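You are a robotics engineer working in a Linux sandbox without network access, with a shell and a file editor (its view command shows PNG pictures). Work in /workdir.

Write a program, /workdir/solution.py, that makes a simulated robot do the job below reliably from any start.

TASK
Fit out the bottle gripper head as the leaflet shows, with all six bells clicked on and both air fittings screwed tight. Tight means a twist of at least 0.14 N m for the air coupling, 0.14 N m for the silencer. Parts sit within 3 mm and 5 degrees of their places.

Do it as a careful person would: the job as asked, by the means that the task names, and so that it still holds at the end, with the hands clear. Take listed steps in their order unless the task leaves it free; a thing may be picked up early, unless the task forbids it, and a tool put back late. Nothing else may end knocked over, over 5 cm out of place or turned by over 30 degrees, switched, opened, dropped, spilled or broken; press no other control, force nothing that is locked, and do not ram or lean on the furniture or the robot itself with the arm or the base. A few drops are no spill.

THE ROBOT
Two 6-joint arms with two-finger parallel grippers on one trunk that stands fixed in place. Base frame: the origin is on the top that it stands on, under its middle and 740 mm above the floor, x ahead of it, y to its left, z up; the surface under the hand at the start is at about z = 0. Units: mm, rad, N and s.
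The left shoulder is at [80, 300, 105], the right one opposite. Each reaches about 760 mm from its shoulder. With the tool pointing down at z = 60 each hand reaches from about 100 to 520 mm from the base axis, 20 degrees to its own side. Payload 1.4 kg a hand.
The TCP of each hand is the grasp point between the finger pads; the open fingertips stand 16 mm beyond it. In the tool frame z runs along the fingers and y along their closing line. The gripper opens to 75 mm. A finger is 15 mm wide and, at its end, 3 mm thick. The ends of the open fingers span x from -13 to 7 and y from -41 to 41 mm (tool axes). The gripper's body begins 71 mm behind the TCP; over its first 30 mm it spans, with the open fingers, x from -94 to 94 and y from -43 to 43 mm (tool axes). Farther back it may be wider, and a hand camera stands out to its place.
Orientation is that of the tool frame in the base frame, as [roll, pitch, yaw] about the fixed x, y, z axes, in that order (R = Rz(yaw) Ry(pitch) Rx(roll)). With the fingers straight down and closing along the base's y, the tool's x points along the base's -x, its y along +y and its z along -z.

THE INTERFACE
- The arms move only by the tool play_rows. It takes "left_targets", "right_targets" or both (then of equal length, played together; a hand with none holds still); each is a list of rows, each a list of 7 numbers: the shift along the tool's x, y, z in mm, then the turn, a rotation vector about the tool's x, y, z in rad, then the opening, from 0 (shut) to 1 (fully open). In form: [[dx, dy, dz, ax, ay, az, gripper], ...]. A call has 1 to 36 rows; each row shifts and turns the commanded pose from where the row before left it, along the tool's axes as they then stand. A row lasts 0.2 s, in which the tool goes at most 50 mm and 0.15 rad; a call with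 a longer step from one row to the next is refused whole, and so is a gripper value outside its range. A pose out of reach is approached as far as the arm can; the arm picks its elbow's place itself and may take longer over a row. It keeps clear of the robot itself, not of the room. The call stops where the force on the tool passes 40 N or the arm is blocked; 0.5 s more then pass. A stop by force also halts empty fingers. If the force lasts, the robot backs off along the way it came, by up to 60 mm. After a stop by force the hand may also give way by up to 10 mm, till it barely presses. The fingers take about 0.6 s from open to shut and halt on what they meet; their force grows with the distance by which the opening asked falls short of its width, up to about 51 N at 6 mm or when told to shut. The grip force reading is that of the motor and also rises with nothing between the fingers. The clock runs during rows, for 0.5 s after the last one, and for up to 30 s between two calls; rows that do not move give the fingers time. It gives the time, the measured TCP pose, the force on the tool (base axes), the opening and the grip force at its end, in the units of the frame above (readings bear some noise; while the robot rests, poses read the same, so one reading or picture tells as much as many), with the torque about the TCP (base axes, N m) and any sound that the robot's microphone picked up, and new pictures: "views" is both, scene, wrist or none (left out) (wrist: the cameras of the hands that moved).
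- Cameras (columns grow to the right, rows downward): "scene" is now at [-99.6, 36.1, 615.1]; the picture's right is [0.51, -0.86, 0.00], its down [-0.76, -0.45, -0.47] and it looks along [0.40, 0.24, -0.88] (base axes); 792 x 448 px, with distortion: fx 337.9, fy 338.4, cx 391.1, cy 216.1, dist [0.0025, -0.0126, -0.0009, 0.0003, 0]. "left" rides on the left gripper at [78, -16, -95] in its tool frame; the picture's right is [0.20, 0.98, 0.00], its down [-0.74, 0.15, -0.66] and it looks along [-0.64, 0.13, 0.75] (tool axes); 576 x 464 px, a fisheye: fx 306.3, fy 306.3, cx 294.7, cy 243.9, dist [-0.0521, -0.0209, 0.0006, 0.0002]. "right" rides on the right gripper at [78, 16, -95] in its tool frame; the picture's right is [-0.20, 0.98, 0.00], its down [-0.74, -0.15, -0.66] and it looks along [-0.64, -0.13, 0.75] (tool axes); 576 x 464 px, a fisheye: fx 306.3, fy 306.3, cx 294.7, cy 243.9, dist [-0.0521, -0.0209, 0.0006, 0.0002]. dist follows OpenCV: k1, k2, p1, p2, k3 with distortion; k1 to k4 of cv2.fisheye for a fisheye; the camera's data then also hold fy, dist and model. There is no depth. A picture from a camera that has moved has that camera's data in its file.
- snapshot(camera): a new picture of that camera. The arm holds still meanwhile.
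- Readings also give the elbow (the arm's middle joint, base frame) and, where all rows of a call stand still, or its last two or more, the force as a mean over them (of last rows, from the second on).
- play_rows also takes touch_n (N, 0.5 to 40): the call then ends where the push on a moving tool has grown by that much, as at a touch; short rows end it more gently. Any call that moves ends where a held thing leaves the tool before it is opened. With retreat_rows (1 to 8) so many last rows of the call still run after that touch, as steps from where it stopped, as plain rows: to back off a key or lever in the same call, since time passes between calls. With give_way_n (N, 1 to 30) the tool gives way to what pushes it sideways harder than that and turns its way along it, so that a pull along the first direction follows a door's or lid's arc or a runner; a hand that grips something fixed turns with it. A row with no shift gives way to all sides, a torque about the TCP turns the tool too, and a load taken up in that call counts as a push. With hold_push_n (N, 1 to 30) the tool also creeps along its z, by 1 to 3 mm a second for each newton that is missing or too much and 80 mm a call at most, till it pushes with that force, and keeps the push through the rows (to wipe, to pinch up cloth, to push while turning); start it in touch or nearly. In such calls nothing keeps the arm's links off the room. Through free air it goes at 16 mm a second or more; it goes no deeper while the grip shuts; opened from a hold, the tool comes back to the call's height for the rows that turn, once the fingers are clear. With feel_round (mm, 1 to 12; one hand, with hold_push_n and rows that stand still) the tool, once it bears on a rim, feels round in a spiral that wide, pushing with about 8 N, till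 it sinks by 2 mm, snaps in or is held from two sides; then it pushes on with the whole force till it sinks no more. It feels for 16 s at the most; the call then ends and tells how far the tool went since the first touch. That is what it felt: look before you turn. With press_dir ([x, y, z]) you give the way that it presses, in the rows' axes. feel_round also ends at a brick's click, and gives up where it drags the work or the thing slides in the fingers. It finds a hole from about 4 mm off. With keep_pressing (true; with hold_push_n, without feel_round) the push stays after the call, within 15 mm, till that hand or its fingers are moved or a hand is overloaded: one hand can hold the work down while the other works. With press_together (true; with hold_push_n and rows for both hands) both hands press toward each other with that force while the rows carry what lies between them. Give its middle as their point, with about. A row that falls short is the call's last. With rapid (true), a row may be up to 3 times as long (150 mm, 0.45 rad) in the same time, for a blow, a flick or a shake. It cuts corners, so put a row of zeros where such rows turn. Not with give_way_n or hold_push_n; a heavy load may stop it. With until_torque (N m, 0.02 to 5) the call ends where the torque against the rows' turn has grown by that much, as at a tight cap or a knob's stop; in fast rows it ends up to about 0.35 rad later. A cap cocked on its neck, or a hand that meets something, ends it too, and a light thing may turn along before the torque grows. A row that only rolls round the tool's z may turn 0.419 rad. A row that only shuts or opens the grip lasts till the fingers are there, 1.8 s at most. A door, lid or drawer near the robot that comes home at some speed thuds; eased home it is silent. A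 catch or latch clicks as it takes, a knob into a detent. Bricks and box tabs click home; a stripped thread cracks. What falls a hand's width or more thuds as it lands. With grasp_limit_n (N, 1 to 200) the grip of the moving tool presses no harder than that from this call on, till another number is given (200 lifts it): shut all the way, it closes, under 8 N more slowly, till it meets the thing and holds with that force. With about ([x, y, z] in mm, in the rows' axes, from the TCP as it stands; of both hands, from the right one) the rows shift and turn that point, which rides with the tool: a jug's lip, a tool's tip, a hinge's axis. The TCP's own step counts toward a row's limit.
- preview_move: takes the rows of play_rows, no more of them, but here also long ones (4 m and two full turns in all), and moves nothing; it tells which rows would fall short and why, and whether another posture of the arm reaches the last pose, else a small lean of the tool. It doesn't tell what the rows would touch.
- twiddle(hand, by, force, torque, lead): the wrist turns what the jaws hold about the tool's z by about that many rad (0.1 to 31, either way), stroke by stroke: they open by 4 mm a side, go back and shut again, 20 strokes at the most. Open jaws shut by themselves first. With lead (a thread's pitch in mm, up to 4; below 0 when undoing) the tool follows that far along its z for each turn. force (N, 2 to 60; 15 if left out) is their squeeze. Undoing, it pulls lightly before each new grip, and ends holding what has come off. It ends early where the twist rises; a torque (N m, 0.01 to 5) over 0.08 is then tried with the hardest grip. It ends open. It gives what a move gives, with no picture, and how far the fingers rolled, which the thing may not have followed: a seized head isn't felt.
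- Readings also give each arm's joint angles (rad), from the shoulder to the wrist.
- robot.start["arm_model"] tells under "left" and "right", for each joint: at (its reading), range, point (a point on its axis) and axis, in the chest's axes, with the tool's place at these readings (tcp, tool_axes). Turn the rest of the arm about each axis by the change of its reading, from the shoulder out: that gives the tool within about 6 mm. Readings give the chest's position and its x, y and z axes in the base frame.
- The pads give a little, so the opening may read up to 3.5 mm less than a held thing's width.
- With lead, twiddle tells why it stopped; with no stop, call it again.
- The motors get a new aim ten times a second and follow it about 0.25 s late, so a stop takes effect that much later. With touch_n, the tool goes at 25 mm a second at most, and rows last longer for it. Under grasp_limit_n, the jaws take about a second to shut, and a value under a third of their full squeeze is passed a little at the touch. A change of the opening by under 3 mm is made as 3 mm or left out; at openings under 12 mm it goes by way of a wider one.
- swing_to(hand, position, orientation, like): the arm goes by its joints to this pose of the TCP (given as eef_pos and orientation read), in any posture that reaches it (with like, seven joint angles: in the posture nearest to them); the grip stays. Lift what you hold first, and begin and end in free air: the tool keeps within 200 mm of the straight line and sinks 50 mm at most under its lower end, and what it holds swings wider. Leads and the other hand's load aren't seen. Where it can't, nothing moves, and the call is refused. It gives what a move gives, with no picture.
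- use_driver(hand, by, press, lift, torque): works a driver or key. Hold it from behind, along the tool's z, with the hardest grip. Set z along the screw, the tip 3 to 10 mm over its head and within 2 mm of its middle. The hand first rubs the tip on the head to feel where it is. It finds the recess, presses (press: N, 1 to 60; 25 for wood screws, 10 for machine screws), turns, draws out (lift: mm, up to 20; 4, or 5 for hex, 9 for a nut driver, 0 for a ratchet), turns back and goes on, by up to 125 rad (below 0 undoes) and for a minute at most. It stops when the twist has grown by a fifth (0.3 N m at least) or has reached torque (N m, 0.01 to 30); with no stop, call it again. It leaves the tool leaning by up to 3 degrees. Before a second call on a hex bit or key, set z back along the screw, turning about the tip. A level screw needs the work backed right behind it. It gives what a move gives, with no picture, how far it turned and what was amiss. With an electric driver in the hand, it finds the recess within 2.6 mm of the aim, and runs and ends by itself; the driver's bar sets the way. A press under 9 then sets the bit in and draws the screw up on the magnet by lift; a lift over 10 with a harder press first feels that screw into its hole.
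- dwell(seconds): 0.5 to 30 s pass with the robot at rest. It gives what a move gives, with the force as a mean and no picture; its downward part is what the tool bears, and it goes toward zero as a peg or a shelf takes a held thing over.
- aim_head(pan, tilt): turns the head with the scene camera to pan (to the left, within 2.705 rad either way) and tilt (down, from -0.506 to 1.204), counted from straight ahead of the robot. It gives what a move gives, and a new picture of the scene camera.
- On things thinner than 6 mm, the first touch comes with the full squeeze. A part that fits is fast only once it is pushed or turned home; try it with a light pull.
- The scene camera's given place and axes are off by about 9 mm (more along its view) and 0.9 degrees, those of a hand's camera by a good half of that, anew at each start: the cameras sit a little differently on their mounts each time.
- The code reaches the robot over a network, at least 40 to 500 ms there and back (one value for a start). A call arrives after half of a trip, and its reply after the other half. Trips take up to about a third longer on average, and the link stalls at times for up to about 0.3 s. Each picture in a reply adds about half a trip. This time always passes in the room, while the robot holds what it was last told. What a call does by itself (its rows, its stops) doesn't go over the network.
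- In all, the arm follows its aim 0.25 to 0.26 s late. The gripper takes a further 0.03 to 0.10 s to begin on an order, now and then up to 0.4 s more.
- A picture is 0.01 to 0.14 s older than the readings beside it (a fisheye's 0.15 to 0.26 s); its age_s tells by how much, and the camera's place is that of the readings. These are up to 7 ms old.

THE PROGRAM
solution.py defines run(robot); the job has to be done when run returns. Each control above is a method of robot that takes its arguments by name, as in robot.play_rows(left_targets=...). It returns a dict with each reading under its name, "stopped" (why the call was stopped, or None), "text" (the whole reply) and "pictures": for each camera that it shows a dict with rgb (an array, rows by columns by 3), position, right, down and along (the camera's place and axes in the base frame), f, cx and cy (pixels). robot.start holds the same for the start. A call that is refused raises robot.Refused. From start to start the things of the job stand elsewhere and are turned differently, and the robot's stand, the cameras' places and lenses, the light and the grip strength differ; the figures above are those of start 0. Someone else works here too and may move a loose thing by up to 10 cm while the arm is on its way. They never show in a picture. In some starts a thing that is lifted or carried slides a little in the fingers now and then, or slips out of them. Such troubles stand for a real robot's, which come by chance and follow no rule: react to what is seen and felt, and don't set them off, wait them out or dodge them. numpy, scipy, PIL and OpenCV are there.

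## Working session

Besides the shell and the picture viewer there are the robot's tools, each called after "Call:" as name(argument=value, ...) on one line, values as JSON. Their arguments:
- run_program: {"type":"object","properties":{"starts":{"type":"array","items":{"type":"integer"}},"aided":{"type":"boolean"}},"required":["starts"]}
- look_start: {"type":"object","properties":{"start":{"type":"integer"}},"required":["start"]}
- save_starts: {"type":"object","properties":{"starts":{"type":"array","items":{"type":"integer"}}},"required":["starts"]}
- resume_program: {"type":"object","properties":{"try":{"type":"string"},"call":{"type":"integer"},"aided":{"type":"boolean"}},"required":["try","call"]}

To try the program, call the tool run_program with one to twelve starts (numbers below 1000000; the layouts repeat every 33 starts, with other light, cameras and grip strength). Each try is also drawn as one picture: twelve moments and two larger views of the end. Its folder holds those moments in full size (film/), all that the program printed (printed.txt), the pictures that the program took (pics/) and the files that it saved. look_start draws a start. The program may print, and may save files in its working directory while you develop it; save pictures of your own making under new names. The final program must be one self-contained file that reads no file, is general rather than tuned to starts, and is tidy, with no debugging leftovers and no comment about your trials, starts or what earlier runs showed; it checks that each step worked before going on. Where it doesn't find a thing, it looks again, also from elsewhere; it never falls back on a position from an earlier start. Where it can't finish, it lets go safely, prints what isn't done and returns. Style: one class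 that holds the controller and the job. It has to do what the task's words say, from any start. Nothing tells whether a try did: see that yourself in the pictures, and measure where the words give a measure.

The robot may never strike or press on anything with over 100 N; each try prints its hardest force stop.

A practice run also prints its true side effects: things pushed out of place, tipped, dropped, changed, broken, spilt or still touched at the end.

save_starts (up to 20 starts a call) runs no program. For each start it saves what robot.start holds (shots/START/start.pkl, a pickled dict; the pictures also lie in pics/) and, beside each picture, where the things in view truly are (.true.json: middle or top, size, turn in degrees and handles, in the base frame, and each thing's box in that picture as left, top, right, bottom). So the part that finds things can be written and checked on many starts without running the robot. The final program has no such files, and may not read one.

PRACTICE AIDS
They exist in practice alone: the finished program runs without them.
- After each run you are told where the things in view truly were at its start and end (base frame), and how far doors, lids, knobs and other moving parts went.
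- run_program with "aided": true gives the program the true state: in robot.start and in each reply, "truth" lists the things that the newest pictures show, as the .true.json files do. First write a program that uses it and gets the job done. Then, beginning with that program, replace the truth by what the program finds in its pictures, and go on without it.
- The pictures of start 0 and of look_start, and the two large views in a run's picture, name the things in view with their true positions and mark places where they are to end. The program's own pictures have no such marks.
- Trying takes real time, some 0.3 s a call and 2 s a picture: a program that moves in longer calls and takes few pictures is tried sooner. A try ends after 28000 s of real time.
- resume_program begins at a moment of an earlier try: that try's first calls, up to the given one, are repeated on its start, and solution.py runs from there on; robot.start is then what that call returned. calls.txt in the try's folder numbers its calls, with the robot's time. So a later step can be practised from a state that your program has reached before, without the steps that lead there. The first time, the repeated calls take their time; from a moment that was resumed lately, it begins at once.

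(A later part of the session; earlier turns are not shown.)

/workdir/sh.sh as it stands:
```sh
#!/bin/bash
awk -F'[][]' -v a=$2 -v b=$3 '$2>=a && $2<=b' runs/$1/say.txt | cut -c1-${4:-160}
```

```bash
cd /workdir; for s in 7 5; do grep -E "RESULT|ERR|still|held" runs/020_start$s/say.txt | cut -c1-100 | paste - - | sed 's/\[[0-9]*\] //g'; echo; done
```

```text
  held [0.64, 0.86] [-3.3  -0.1  -1.35 -1.5   1.42  0.24]	RESULT 2.5 33 0.0 (4.7, 19.3) free
  held [0.88, 0.93] [-0.91  0.35  0.46 -0.51 -0.34  0.35]	RESULT 2.5 33 0.35 (4.1, 14.4) free
  held [0.76, 0.93] [-1.69  0.26  1.08 -0.74  1.99  0.93]	RESULT 2.5 33 0.52 (4.3, 20.4) free
  held [0.65, 0.82] [-3.02 -0.3  -1.42 -1.54  1.21  0.22]	RESULT 2.5 31 0.0 (6.0, 36.2) free
  held [0.88, 0.92] [ 0.87  0.51  0.38 -0.41  0.01  0.02]	RESULT 2.5 31 0.35 (4.5, 18.9) free
  held [0.87, 0.98] [-0.59  0.54  0.64 -0.64 -2.01  0.75]	RESULT 2.5 31 0.52 (4.2, 19.8) free
  held [0.36, 0.92] [-4.65 -0.71 -3.13 -2.87  6.37  0.25]	RESULT 2.5 29 0.0 (6.0, 35.2) free
  held [0.82, 0.93] [-0.56  0.29  0.02 -1.78  0.56  1.16]	RESULT 2.5 29 0.35 (5.0, 24.7) free
  held [0.84, 0.96] [-0.18  0.02  0.86 -0.65  1.78  0.7 ]	RESULT 2.5 29 0.52 (4.8, 25.3) free
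  held [0.51, 0.86] [-3.78 -0.26 -3.2  -2.09  4.28  0.24]	RESULT 0 33 0.0 (4.7, 60.4) free
  held [0.75, 0.94] [-0.71  0.19  0.22 -2.03 -0.07  1.35]	RESULT 0 33 0.35 (3.9, 60.2) free
  held [0.47, 0.98] [-0.86  0.57  1.03 -3.25 -2.24  3.43]	RESULT 0 33 0.52 (3.6, 59.8) free
  held [0.64, 0.88] [-1.45 -0.43 -2.13 -2.05  0.89  0.1 ]	RESULT 0 31 0.0 (5.0, 60.5) free
  held [0.6, 0.94] [-0.64  0.09  0.26 -2.4   0.79  1.58]	RESULT 0 31 0.35 (3.9, 60.1) free
  held [0.91, 0.94] [-0.13  0.29  0.04 -0.54  0.38  0.34]	RESULT 0 31 0.52 (4.6, 59.9) free
  held [0.59, 0.89] [-1.99 -0.27 -2.73 -2.35  2.76  0.14]	RESULT 0 29 0.0 (5.2, 60.2) free
  held [0.65, 0.93] [-0.29 -0.03 -0.24 -2.08  0.63  1.35]	RESULT 0 29 0.35 (4.8, 59.9) free
  held [0.94, 0.96] [ 0.68  0.31  0.81 -0.44 -0.11  0.21]	RESULT 0 29 0.52 (4.6, 60.2) free
  held [0.62, 0.87] [-0.31  0.24 -2.49 -1.35  2.53  0.02]	RESULT 3.5 33 0.0 (4.1, 59.5) free
  held [0.85, 0.94] [-0.71  0.35  0.15 -1.53 -0.89  1.03]	RESULT 3.5 33 0.35 (3.9, 59.9) free
  held [0.92, 0.93] [-0.39  0.24 -0.34 -0.27 -0.34  0.18]	RESULT 3.5 33 0.52 (5.0, 11.8) free
  held [0.71, 0.83] [-2.94 -0.17 -2.5  -1.    1.03  0.19]	RESULT 3.5 31 0.0 (5.0, 14.2) free
stopped: stopped in row 1 (right hand): the held thing left the tool; the commanded pose is no	  held [0.91, 0.95] [-1.57  0.73  0.16 -0.59 -0.59  0.48]
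RESULT 3.5 31 0.35 (3.6, 59.9) free	  held [0.94, 0.96] [-1.53  0.32 -1.01 -0.33 -0.35  0.34]
RESULT 3.5 31 0.52 (4.8, 13.3) free	  held [0.57, 0.81] [-5.41 -0.07 -1.19 -4.09  7.02  0.39]
RESULT 3.5 29 0.0 (6.0, 52.7) free	  held [0.54, 0.92] [ 0.03  0.11 -0.03 -3.09 -0.7   1.96]
RESULT 3.5 29 0.35 (4.8, 13.9) free	  held [0.75, 0.94] [-0.43 -0.06 -0.64 -1.11  1.44  1.14]
RESULT 3.5 29 0.52 (5.4, 19.0) free	

  held [0.82, 0.94] [-3.02  0.07 -1.42 -1.36  2.12  0.21]	RESULT 2.5 33 0.0 (4.9, 17.9) free
  held [0.84, 0.91] [ 0.17  0.04 -1.33 -1.02 -0.76  0.6 ]	RESULT 2.5 33 0.35 (4.4, 12.7) free
  held [0.93, 0.97] [-0.35  0.07 -0.5  -0.57 -0.29  0.33]	RESULT 2.5 33 0.52 (4.5, 14.0) free
  held [0.82, 0.94] [-2.53 -0.21 -1.14 -0.93  1.98  0.15]	RESULT 2.5 31 0.0 (5.1, 17.2) free
  held [0.81, 0.93] [-0.66  0.06 -1.2  -1.   -2.1   0.65]	RESULT 2.5 31 0.35 (4.8, 14.5) free
  held [0.69, 0.96] [-0.05 -0.14 -1.51 -1.43 -2.61  1.39]	RESULT 2.5 31 0.52 (4.9, 17.2) free
  held [0.63, 0.89] [-3.63 -0.31 -1.28 -2.27  4.18  0.22]	RESULT 2.5 29 0.0 (5.9, 27.2) free
  held [0.89, 0.93] [-0.48 -0.01 -0.66 -0.81 -0.02  0.32]	RESULT 2.5 29 0.35 (4.9, 15.9) free
  held [0.77, 0.93] [-0.46 -0.31 -1.06 -1.23 -2.33  1.2 ]	RESULT 2.5 29 0.52 (5.2, 22.3) free
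  held [0.67, 0.9] [-1.82  0.34 -1.43 -1.86  2.95  0.11]	RESULT 0 33 0.0 (4.3, 53.8) free
  held [0.8, 0.95] [ 0.42  0.42 -2.32 -1.57 -1.18  0.89]	RESULT 0 33 0.35 (4.0, 54.2) free
  held [0.93, 0.98] [-0.18  0.58 -0.44 -0.45 -0.33  0.24]	RESULT 0 33 0.52 (4.0, 53.7) free
  held [0.76, 0.93] [-2.26  0.09 -1.11 -1.18  2.82  0.15]	RESULT 0 31 0.0 (5.1, 53.9) free
  held [0.83, 0.96] [ 1.18  0.07 -1.75 -1.3  -1.81  0.7 ]	RESULT 0 31 0.35 (6.0, 0.4) free
  held [0.74, 0.96] [ 1.77 -0.16 -1.26 -1.08 -2.67  0.93]	RESULT 0 31 0.52 (4.4, 54.3) free
  held [0.79, 0.91] [-1.79 -0.6  -1.56 -1.04  2.21  0.16]	RESULT 0 29 0.0 (6.2, 53.9) free
  held [0.56, 0.92] [ 1.12 -0.22 -2.21 -2.74 -2.42  1.59]	RESULT 0 29 0.35 (5.5, 54.3) free
  held [0.78, 0.99] [ 1.93 -0.33 -1.53 -0.84 -1.88  0.67]	RESULT 0 29 0.52 (4.9, 54.3) free
  held [0.79, 0.89] [-2.31 -0.07 -1.63 -1.38  2.11  0.15]	RESULT 3.5 33 0.0 (5.5, 12.9) free
  held [0.8, 0.94] [-0.31  0.11 -1.96 -1.26 -2.13  0.79]	RESULT 3.5 33 0.35 (4.8, 7.8) free
  held [0.95, 0.98] [-1.12  0.16 -0.5  -0.16 -0.66  0.22]	RESULT 3.5 33 0.52 (4.9, 8.8) free
  held [0.55, 0.87] [-2.9   0.07 -1.46 -2.85  4.03  0.18]	RESULT 3.5 31 0.0 (5.5, 12.5) free
  held [0.58, 0.9] [-1.53  0.2  -1.19 -3.12 -0.05  2.06]	RESULT 3.5 31 0.35 (4.9, 8.2) free
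  held [0.82, 0.95] [ 0.35 -0.16 -1.57 -1.06 -1.23  0.98]	RESULT 3.5 31 0.52 (5.1, 13.2) free
  held [0.57, 0.91] [-2.69 -0.39 -2.01 -1.5   3.96  0.15]	RESULT 3.5 29 0.0 (5.9, 17.0) free
  held [0.81, 0.96] [ 0.42 -0.18 -1.53 -1.14 -1.27  0.65]	RESULT 3.5 29 0.35 (5.5, 13.1) free
  held [0.76, 0.99] [ 1.55 -0.17 -0.97 -0.67 -2.42  0.52]	RESULT 3.5 29 0.52 (5.1, 12.4) free
```

```bash
cd /workdir; grep -E "bell .* cost" runs/018_start12/say.txt runs/018_start19/say.txt runs/018_start0/say.txt | cut -c1-140; grep -A12 "bell left cost" runs/018_start12/say.txt | grep -E "pick|held|sits" | cut -c1-100 | head -20
```

```text
runs/018_start12/say.txt:[249] bell right cost -8.9 [105. -26.   1.] 0 -> [41.26 82.52  0.  ] lean 9 t 416.5
runs/018_start12/say.txt:[270] bell right cost -7.4 [ 201. -113.    1.] 0 -> [41.26  0.    0.  ] lean 9 t 446.1
runs/018_start12/say.txt:[292] bell right cost -6.9 [297.  99.   0.] 0 -> [-41.26  82.52   0.  ] lean 9 t 474.9
runs/018_start12/say.txt:[327] bell left cost -9.7 [386. 383.  -1.] 0 -> [-41.26   0.     0.  ] lean 29 t 548.2
runs/018_start12/say.txt:[353] bell right cost -4.7 [185. 218.   0.] 0 -> [ 41.26 -82.52   0.  ] lean 29 t 594.1
runs/018_start12/say.txt:[376] bell left cost 0.1 [483. 184.   1.] 0 -> [174.  64.  44.] lean 9 t 639.7
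runs/018_start12/say.txt:[393] bell right cost -5.3 [175.  63.   0.] 0 -> [-41.26 -82.52   0.  ] lean 9 t 674.8
runs/018_start19/say.txt:[324] bell left cost -7.7 [ 46. 526.  -0.] 0 -> [ 41.26 -82.52   0.  ] lean 9 t 600.2
runs/018_start19/say.txt:[345] bell left cost -7.0 [164. 622.   1.] 0 -> [41.26  0.    0.  ] lean 9 t 631.8
runs/018_start19/say.txt:[366] bell left cost -7.0 [414. 283.   0.] 0 -> [41.26 82.52  0.  ] lean 9 t 662.5
runs/018_start19/say.txt:[387] bell left cost -5.8 [137. 425.   1.] 0 -> [-41.26 -82.52   0.  ] lean 9 t 688.0
runs/018_start19/say.txt:[408] bell left cost -4.3 [292. 706.   1.] 0 -> [-41.26   0.     0.  ] lean 9 t 717.5
runs/018_start19/say.txt:[429] bell left cost 8.5 [492. 767.   1.] 0 -> [235. 588.  41.] lean 46 t 750.1
runs/018_start19/say.txt:[443] bell left cost -5.0 [270. 610.   1.] 0 -> [-41.26  82.52   0.  ] lean 9 t 773.6
runs/018_start0/say.txt:[322] bell left cost -8.0 [239. 472.   1.] 0 -> [ 41.26 -82.52   0.  ] lean 9 t 576.3
runs/018_start0/say.txt:[343] bell left cost -7.4 [175. 699.   0.] 0 -> [41.26  0.    0.  ] lean 9 t 604.8
runs/018_start0/say.txt:[364] bell left cost -7.3 [253. 593.   1.] 0 -> [41.26 82.52  0.  ] lean 9 t 636.7
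runs/018_start0/say.txt:[378] bell left cost -7.3 [ 78. 460.   0.] 0 -> [41.26 82.52  0.  ] lean 9 t 657.4
runs/018_start0/say.txt:[398] bell left cost -1.4 [449. 726.   1.] 0 -> [-41.26 -82.52   0.  ] lean 29 t 684.7
runs/018_start0/say.txt:[420] bell left cost 9.8 [209. 599.  28.] 90 -> [251.  -4.  33.] lean 35 t 717.4
runs/018_start0/say.txt:[436] bell left cost -5.4 [253.  -8.   0.] 0 -> [-41.26   0.     0.  ] lean 9 t 750.8
runs/018_start0/say.txt:[457] bell left cost -4.9 [362. 446.   0.] 0 -> [-41.26  82.52   0.  ] lean 9 t 778.1
[330]   pick (0.93, array([-0.89, -0.6 ,  1.71]))
[338]   held [0.9, 0.88] [-0.13 -0.34  0.2   0.03 -0.32 -0.01]
[379]   pick (0.96, array([-3.18,  0.34, -0.63]))
[387]   held [0.9, 0.92] [-1.94 -0.33 -2.27  0.06 -0.42 -0.01]
[396]   pick (0.98, array([-0.52, -2.62,  0.72]))
[404]   held [0.69, 0.69] [ 0.36  0.41 -0.48  0.13 -0.06 -0.02]
```

```bash
cd /workdir; ./sh.sh 018_start0 364 440 | grep -E "pick|held|search|cost" | cut -c1-120; ls runs/018_start0/fit03[6-9]* runs/018_start0/fit04[0-4]*
```

```text
[364] bell left cost -7.3 [253. 593.   1.] 0 -> [41.26 82.52  0.  ] lean 9 t 636.7
[368]   pick (0.77, array([-0.86, -1.63,  0.29]))
[373] stopped: stopped in row 5 (left hand): the held thing left the tool; the commanded pose is now the measured one
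[373] !! Trying again: a move was stopped: stopped in row 5 (left hand): the held thing left the tool; the commanded pos
[378] bell left cost -7.3 [ 78. 460.   0.] 0 -> [41.26 82.52  0.  ] lean 9 t 657.4
[381]   pick (0.89, array([0.09, 0.25, 0.59]))
[389]   held [0.73, 0.71] [-0.31 -0.06  0.    0.12  0.33 -0.02]
[398] bell left cost -1.4 [449. 726.   1.] 0 -> [-41.26 -82.52   0.  ] lean 29 t 684.7
[402]   pick (0.94, array([ 0.23, -3.27,  1.74]))
[411]   held [0.64, 0.71] [-0.63 -0.01 -2.85  0.08  0.19 -0.09]
[420] bell left cost 9.8 [209. 599.  28.] 90 -> [251.  -4.  33.] lean 35 t 717.4
[424]   pick (0.9, array([ 1.32, -0.99,  1.9 ]))
[432]   held [0.84, 0.81] [-1.34  0.02 -0.47 -0.09  0.02  0.12]
[436] bell left cost -5.4 [253.  -8.   0.] 0 -> [-41.26   0.     0.  ] lean 9 t 750.8
[440]   pick (0.93, array([-2.81, -5.56,  0.21]))
runs/018_start0/fit0364.jpg
runs/018_start0/fit0368.jpg
runs/018_start0/fit0378.jpg
runs/018_start0/fit0381.jpg
runs/018_start0/fit0389.jpg
runs/018_start0/fit0398.jpg
runs/018_start0/fit0402.jpg
runs/018_start0/fit0411.jpg
runs/018_start0/fit0420.jpg
runs/018_start0/fit0424.jpg
runs/018_start0/fit0432.jpg
runs/018_start0/fit0440.jpg
runs/018_start0/fit0448.jpg
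```

```bash
cd /workdir && wc -l src/*.py && cat src/a_head.py src/b_geom.py
```

```text
  117 src/a_head.py
  148 src/b_geom.py
  393 src/c_vision.py
  169 src/d_room.py
  446 src/e_job.py
  172 src/f_job.py
  330 src/g_job.py
    4 src/z_run.py
 1779 total
"""Fits out the bottle gripper head: six pins, six sleeves, six bells, the air coupling, the silencer.

The arms' readings are some degrees off, so each arm is first calibrated against the head's plate with
its own camera. Parts are then found by colour, measured by fitting their outlines, and steered home
by eye. Lengths are in mm, angles in rad; a pose is a 4 x 4 matrix.
"""
from itertools import product
from types import SimpleNamespace as Record

import cv2
import numpy as np
from scipy.spatial.transform import Rotation

# ---------------------------------------------------------------- the robot

SIDE = {"left": 1, "right": -1}
JOINT_LOW = np.array([-2.583, -1.536, 0.035, -1.536, 0.035, -2.059])
JOINT_HIGH = np.array([3.019, 2.059, 3.054, 1.536, 3.107, 2.059])
FULL_OPENING = 75.0
# A finger from its tip up: tool z, tool x of its swept back edge, thickness.
FINGER = np.array([(15.5, -5.2, 2.7), (5, -14, 4.6), (-4, -22, 6.3), (-13, -30, 8), (-30, -45, 15),
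                   (-45, -65, 22), (-55, -88, 25), (-70, -90, 25)])
FINGER_FRONT = 6.0
PAD = 8.0  # tool z of the point between the pads that a part is gripped at
LOOKING, CRUISING = 80.0, 160.0  # heights of the tool for a close look at the table, and on its way
LEEWAY = 0.08
YAWS = np.arange(24) * np.pi / 12
LEANS = np.array([-0.62, -0.2, 0.0, 0.17, 0.35, 0.52, 0.68, 0.82])
PARKED = np.array([-2.0, 0.0, 1.2, 1.4, 1.57, 0.0])
TUCKED = np.array([0.0, -0.3, 1.6, 1.4, 1.57, 0.0])
# Its outline as the hand's camera sees it, from the back edge round the tip: x, y beyond the pad, z.
FINGERTIP = np.array([(-22.17, 0.31, -3.96), (-5.21, 0.1, 14.74), (5.22, 0.25, 15.07), (6.01, 2.74, 15.08),
                      (5.88, 7.79, -12.29), (5.82, 21.51, -45.01)])
# An arm's errors: joint zeros, base shift and tilt, camera shift and tilt, sag of four joints per N m.
ARM_MEAN = np.r_[np.zeros(18), np.radians([0.03, 0.15, 0.2, 0.5])]
ARM_SPREAD = np.r_[np.radians([1.2, 1.2, 1.2, 2.5, 2.5, 2.5]), [12.0, 12.0, 4.0], np.radians([1.0, 1.2, 1.0]),
                   [3.5] * 3, np.radians([0.4] * 3), np.radians([0.06, 0.12, 0.3, 0.4])]

# The feet of the mast and of an arm as posts (x, y, radius, top), and the leaning mast as balls (x, y, z, radius).
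MAST_FOOT = np.array([(0, 0, 54, 15), (0, 0, 48, 70), (0, 0, 30, 130)])
ARM_FOOT = np.array([(0, 0, 50, 160)] + [(0, y, 40, 9) for y in (-68, -36, 36, 68)])
MAST = np.linspace((0, 0, 110, 20), (-160, 0, 560, 20), 18)

# ---------------------------------------------------------------- the kit

# The plate is bolted to a bench that stands before a wall; the bench's corners in the plate's frame.
BENCH = np.array([(-375, -650), (475, 650)])
PLATE_HALF = (74.2, 169.3)
PLATE_TOP = 33.7
RIM_TOP = 57.9
PORT_TOP = 38.6
STUD_TOP = 50.1
SOCKETS = [np.array([x, y, 0.0]) for x in (41.26, -41.26) for y in (82.52, 0.0, -82.52)]
FEET = [(x, y, 20, 18) for x in (86, -86) for y in (117, -117)]
PORTS = {"coupling": np.array([0.0, 146.0, 0.0]), "silencer": np.array([0.0, -146.0, 0.0])}

# An edge is sought in brightness (either way round) or where a colour, or darkness, ends.
BRIGHTNESS, BLUE, RED, YELLOW, GREEN, DARK = range(6)


def solid(colour, tubes=(), rings=(), walls=(), inner=()):
    """A turned body: tubes (r, bore, z0, z1) hide things; rings (r, z) and walls (r0, z0, r1, z1) give
    its outline, and inner rings (r, z) show as brightness edges."""
    return Record(colour=colour, tubes=tubes, rings=rings, walls=walls, inner=inner)


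SOCKET = solid(BRIGHTNESS, [(22.5, 20.1, PLATE_TOP, RIM_TOP)], walls=[(22.9, 36, 22.9, 55)],
               inner=[(22.5, RIM_TOP), (20.1, RIM_TOP), (22.9, PLATE_TOP)])
AIR_HOLE = solid(DARK, rings=[(2.75, 34.0)])
STUD = solid(YELLOW, [(4.9, 0, PORT_TOP, STUD_TOP)], [(4.9, STUD_TOP)], [(4.9, 41, 4.9, 48)])
PORT = {kind: solid(colour, [(15.8, 0, 34.0, PORT_TOP)], [(15.8, 34.0), (16.1, PORT_TOP)])
        for kind, colour in (("coupling", GREEN), ("silencer", DARK))}
SHAPE = {
    "pin": [solid(BLUE, [(18.85, 0, 3.6, 4.2), (6.37, 0, 4.2, 33.5), (5, 0, 33.5, 35.6)],
                  [(18.85, 3.6), (18.85, 4.2), (6.37, 33.5), (5, 35.6)], [(6.37, 7, 6.37, 32)])],
    "sleeve": [solid(RED, [(18.83, 15, 1.5, 4), (18, 15, 4, 30), (18.83, 15.9, 30, 32.6), (18, 15.9, 32.6, 33.9)],
                     [(18.83, 1.5), (18.83, 32.6)], [(18, 6, 18, 28)], [(15.9, 33.9)])],
    "bell": [solid(YELLOW, [(26.5, 24.15, 0.3, 49.25)], [(26.6, 0.3), (26.7, 49.25)],
                   [(26.55, 2, 26.55, 47)], [(24.15, 49.8)])],
    "coupling": [solid(GREEN, [(13.35, 0, 0.3, 22)], [(13.35, 0.3), (13.35, 22)], [(13.35, 2, 13.35, 20)]),
                 solid(YELLOW, [(6.9, 0, 22, 27.6), (4.8, 0, 27.6, 34.5), (5.6, 0, 34.5, 37.2), (4.3, 0, 37.2, 43.3)],
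                       [(6.9, 22), (6.9, 27.6), (5.6, 34.5), (5.6, 37.2), (4.3, 43.3)],
                       [(6.9, 23, 6.9, 26.7), (4.8, 29, 4.8, 33), (5.6, 35, 5.6, 36.7), (4.3, 38.5, 4.3, 42.3)],
                       [(4.35, 43.4)])],
    "silencer": [solid(DARK, [(13.35, 0, 0.3, 22)], [(13.35, 0.3), (13.35, 22)], [(13.35, 2, 13.35, 20)]),
                 solid(RED, [(10.9, 0, 22, 23), (9.4, 0, 23, 33), (7.9, 0, 33, 45)], [(11, 22.1), (7.9, 45)],
                       [(10.8, 23, 8, 43.8)], [(7.95, 45.1)])],
}


def grasp(height, width, aside=0.0, shut=0.0, squash=1.0):
    """A grip at some height of a part's axis, or so far aside of it: the width there, the opening that holds
    it, and the share of its width that a soft part then has."""
    return Record(height=height, width=width, aside=aside, shut=shut, squash=squash)


# For each kind of part: radius, height; height and radius of its coloured mark; its grips when standing and when
# lying; the height of its seat, and how far over that it is let go or rests, and comes clear; its tilt and height
# when it lies. A soft sleeve stays round only when it is taken by its wall.
PART = {
    "pin": Record(radius=19, height=36, mark=(10, 13), upright=grasp(28, 12.8), across=grasp(19, 12.8),
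                  seat=34.0, rest=0.0, depth=25, lying=(1.97, 19.0)),
    "sleeve": Record(radius=19, height=34, mark=(17, 20), upright=grasp(33, 5.0, aside=15.8, shut=2.5),
                     across=grasp(17, 37.5, shut=22, squash=0.6),
                     seat=39.0, rest=5.0, depth=32, lying=(1.571, 19.0)),
    "bell": Record(radius=27, height=50, mark=(25, 29), upright=grasp(36, 53.0), across=grasp(25, 53.0),
                   seat=46.2, rest=3.0, depth=27, lying=(1.571, 27.0)),
    "coupling": Record(radius=14, height=44, mark=(11, 14), upright=grasp(16, 26.5), across=grasp(13, 26.5),
                       seat=39.8, rest=4.3, depth=10.8, lying=(1.571, 13.6)),
    "silencer": Record(radius=14, height=48, mark=(34, 11), upright=grasp(16, 26.5), across=grasp(13, 26.5),
                       seat=39.8, rest=4.3, depth=10.8, lying=(1.571, 13.6)),
}
TIGHT = 0.25  # N m beyond the free-running twist, well over the 0.14 that is asked
LAYERS = ("pin", "sleeve", "bell")
# The leaflet stands behind the plate: half width, length, lean, and its usual place in the plate's frame.
LEAFLET_HALF, LEAFLET_LENGTH, LEAFLET_LEAN, LEAFLET_PLACE = 212.0, 301.0, 0.54, (243.0, 0.0, 0.0)

# ---------------------------------------------------------------- poses and kinematics


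def pose(position=(0, 0, 0), turn=(0, 0, 0)):
    """Pose(s) from positions and rotation vectors."""
    position, turn = np.broadcast_arrays(np.asarray(position, float), np.asarray(turn, float))
    T = np.zeros(position.shape[:-1] + (4, 4))
    T[..., :3, :3] = Rotation.from_rotvec(np.array(turn)).as_matrix()
    T[..., :3, 3], T[..., 3, 3] = position, 1
    return T


def hinge(axis, angle, position=(0, 0, 0)):
    """Pose(s) turned about the x, y or z axis (0, 1, 2)."""
    i, j = (axis + 1) % 3, (axis + 2) % 3
    T = np.zeros(np.shape(angle) + (4, 4))
    T[..., i, i] = T[..., j, j] = np.cos(angle)
    T[..., j, i], T[..., i, j] = np.sin(angle), -np.sin(angle)
    T[..., axis, axis], T[..., 3, 3], T[..., :3, 3] = 1, 1, position
    return T


def inverse(T):
    return np.linalg.inv(T)


def twist(T):
    """Shift and rotation vector of pose(s)."""
    return np.concatenate([T[..., :3, 3], Rotation.from_matrix(T[..., :3, :3]).as_rotvec()], -1)


def untwist(x):
    return pose(x[..., :3], x[..., 3:])


def carry(T, points):
    return np.asarray(points) @ np.swapaxes(T[..., :3, :3], -1, -2) + (T[:3, 3] if T.ndim == 2 else T[:, None, :3, 3])


def unit(v):
    return v / (np.linalg.norm(v, axis=-1, keepdims=True) + 1e-12)


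def spread(shift, degrees):
    """Covariance of a twist."""
    return np.diag(np.r_[np.broadcast_to(shift, 3), np.radians(np.broadcast_to(degrees, 3))] ** 2)


def seen_from(T, covariance):
    """The covariance of a twist in the frame T, in the frame that T is given in."""
    R = T[:3, :3]
    A = np.block([[R, np.cross(T[:3, 3], R.T).T], [np.zeros((3, 3)), R]])
    return A @ covariance @ A.T


def above(T, height):
    return pose((0, 0, height)) @ T


def righted(T):
    """The pose with its z axis tipped upright the shortest way."""
    axis = unit(np.cross(T[:3, 2], (0, 0, 1)))
    return pose(T[:3, 3], axis * np.arccos(np.clip(T[2, 2], -1, 1))) @ pose(-T[:3, 3]) @ T


def shoulder(hand):
    return np.array([60.0, 300.0 * SIDE[hand], 105.0])


def links(hand, q):
    """Frames of shoulder, elbow, wrist pitch, wrist centre and tool for joint angles (..., 6)."""
    s = SIDE[hand]
    upper = hinge(2, -s * q[..., 0], shoulder(hand)) @ hinge(1, q[..., 1], (20, 0, 0))
    fore = upper @ hinge(1, q[..., 2], (0, 0, 264))
    pitch = fore @ hinge(1, q[..., 3], (-60, 0, 245))
    wrist = pitch @ hinge(0, s * (np.pi / 2 - q[..., 4]), (0, 0, 74))
    return upper, fore, pitch, wrist, wrist @ hinge(2, -s * q[..., 5]) @ hinge(2, 0, (44, 0, 166.3))


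def joints(hand, T):
    """Joint angles for tool pose(s); NaN beyond the arm's length."""
    s = SIDE[hand]
    w = (T @ [-44, 0, -166.3, 1])[..., :3] - shoulder(hand)
    yaw = np.arctan2(w[..., 1], w[..., 0])
    A = hinge(2, -yaw) @ T
    swing = -np.arcsin(np.clip(A[..., 1, 2], -1, 1))
    pitch = np.arctan2(A[..., 0, 2], A[..., 2, 2]) % (2 * np.pi)
    C = hinge(0, -swing) @ hinge(1, -pitch) @ A
    r = np.hypot(w[..., 0], w[..., 1]) - 20 - 74 * np.sin(pitch)
    z = w[..., 2] - 74 * np.cos(pitch)
    fore = np.hypot(245, 60)
    cosine = (r * r + z * z - 264 ** 2 - fore ** 2) / (2 * 264 * fore)
    bend = np.arccos(np.where(abs(cosine) < 1, cosine, np.nan))
    lift = np.arctan2(r, z) - np.arctan2(fore * np.sin(bend), 264 + fore * np.cos(bend))
    elbow = bend + np.arctan2(60, 245)
    return np.stack([-s * yaw, lift, elbow, pitch - lift - elbow, np.pi / 2 - s * swing,
                     -s * np.arctan2(C[..., 1, 0], C[..., 0, 0])], -1)


def slack(q):
    """How far the arm is from being stretched out; 150 mm count as a radian."""
    return np.nan_to_num((515 - 516 * np.cos(np.maximum(q[..., 2] - 0.24, 0) / 2)) / 150, nan=-1.0)


def elbow_room(q):
    """How far the arm is from folding its camera onto its upper arm, counted likewise."""
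    upper, *_, tool = links("left", q)
    camera = (tool @ [80, -16, -130, 1] - upper[..., 3])[..., :3]
    return (np.linalg.norm(np.cross(camera, upper[..., :3, 2]), axis=-1) - 66) / 150


def leeway(q):
    """How far joint angles stay from their limits."""
    return np.fmin(np.minimum(np.minimum(q - JOINT_LOW, JOINT_HIGH - q).min(-1), elbow_room(q)), slack(q))


def sagging(hand, q, errors):
    """True less read joint angles: zero errors and the sag under the arm's own weight."""
    upper, fore, pitch, wrist, tool = links(hand, q)
    at = [T[..., :3, 3] for T in (upper, fore, pitch, wrist)]
    axes = [upper[..., :3, 1]] * 3 + [-SIDE[hand] * wrist[..., :3, 0]]
    centres = [(at[0] + at[1]) / 2, (at[1] + at[2]) / 2, 0.3 * at[2] + 0.7 * at[3], at[3] + 54 * tool[..., :3, 2]]
    weights = [12.7, 9.8, 4.4, 9.8]
    offset = np.zeros(np.shape(q)) + errors[:6]
    for j in range(4):
        lever = sum(w * (c - at[j]) for w, c in zip(weights[j:], centres[j:])) / 1000
        offset[..., j + 1] += errors[18 + j] * (lever[..., 0] * axes[j][..., 1] - lever[..., 1] * axes[j][..., 0])
    return offset


def footing(hand, errors):
    """How the arm's base truly stands."""
    return pose(shoulder(hand) + errors[6:9], errors[9:12]) @ pose(-shoulder(hand))


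def true_tool(hand, q, errors):
    return footing(hand, errors) @ links(hand, q + sagging(hand, q, errors))[-1]


def camera_mount(hand, errors):
    s = SIDE[hand]
    down, along = unit(np.array([-0.7385, 0.1528 * s, -0.6567])), unit(np.array([-0.643, 0.1333 * s, 0.7542]))
    right = unit(np.cross(down, along))
    T = pose(np.array([78, -16 * s, -95]) + errors[12:15], errors[15:18])
    T[:3, :3] = T[:3, :3] @ np.column_stack([right, np.cross(along, right), along])
    return T
```

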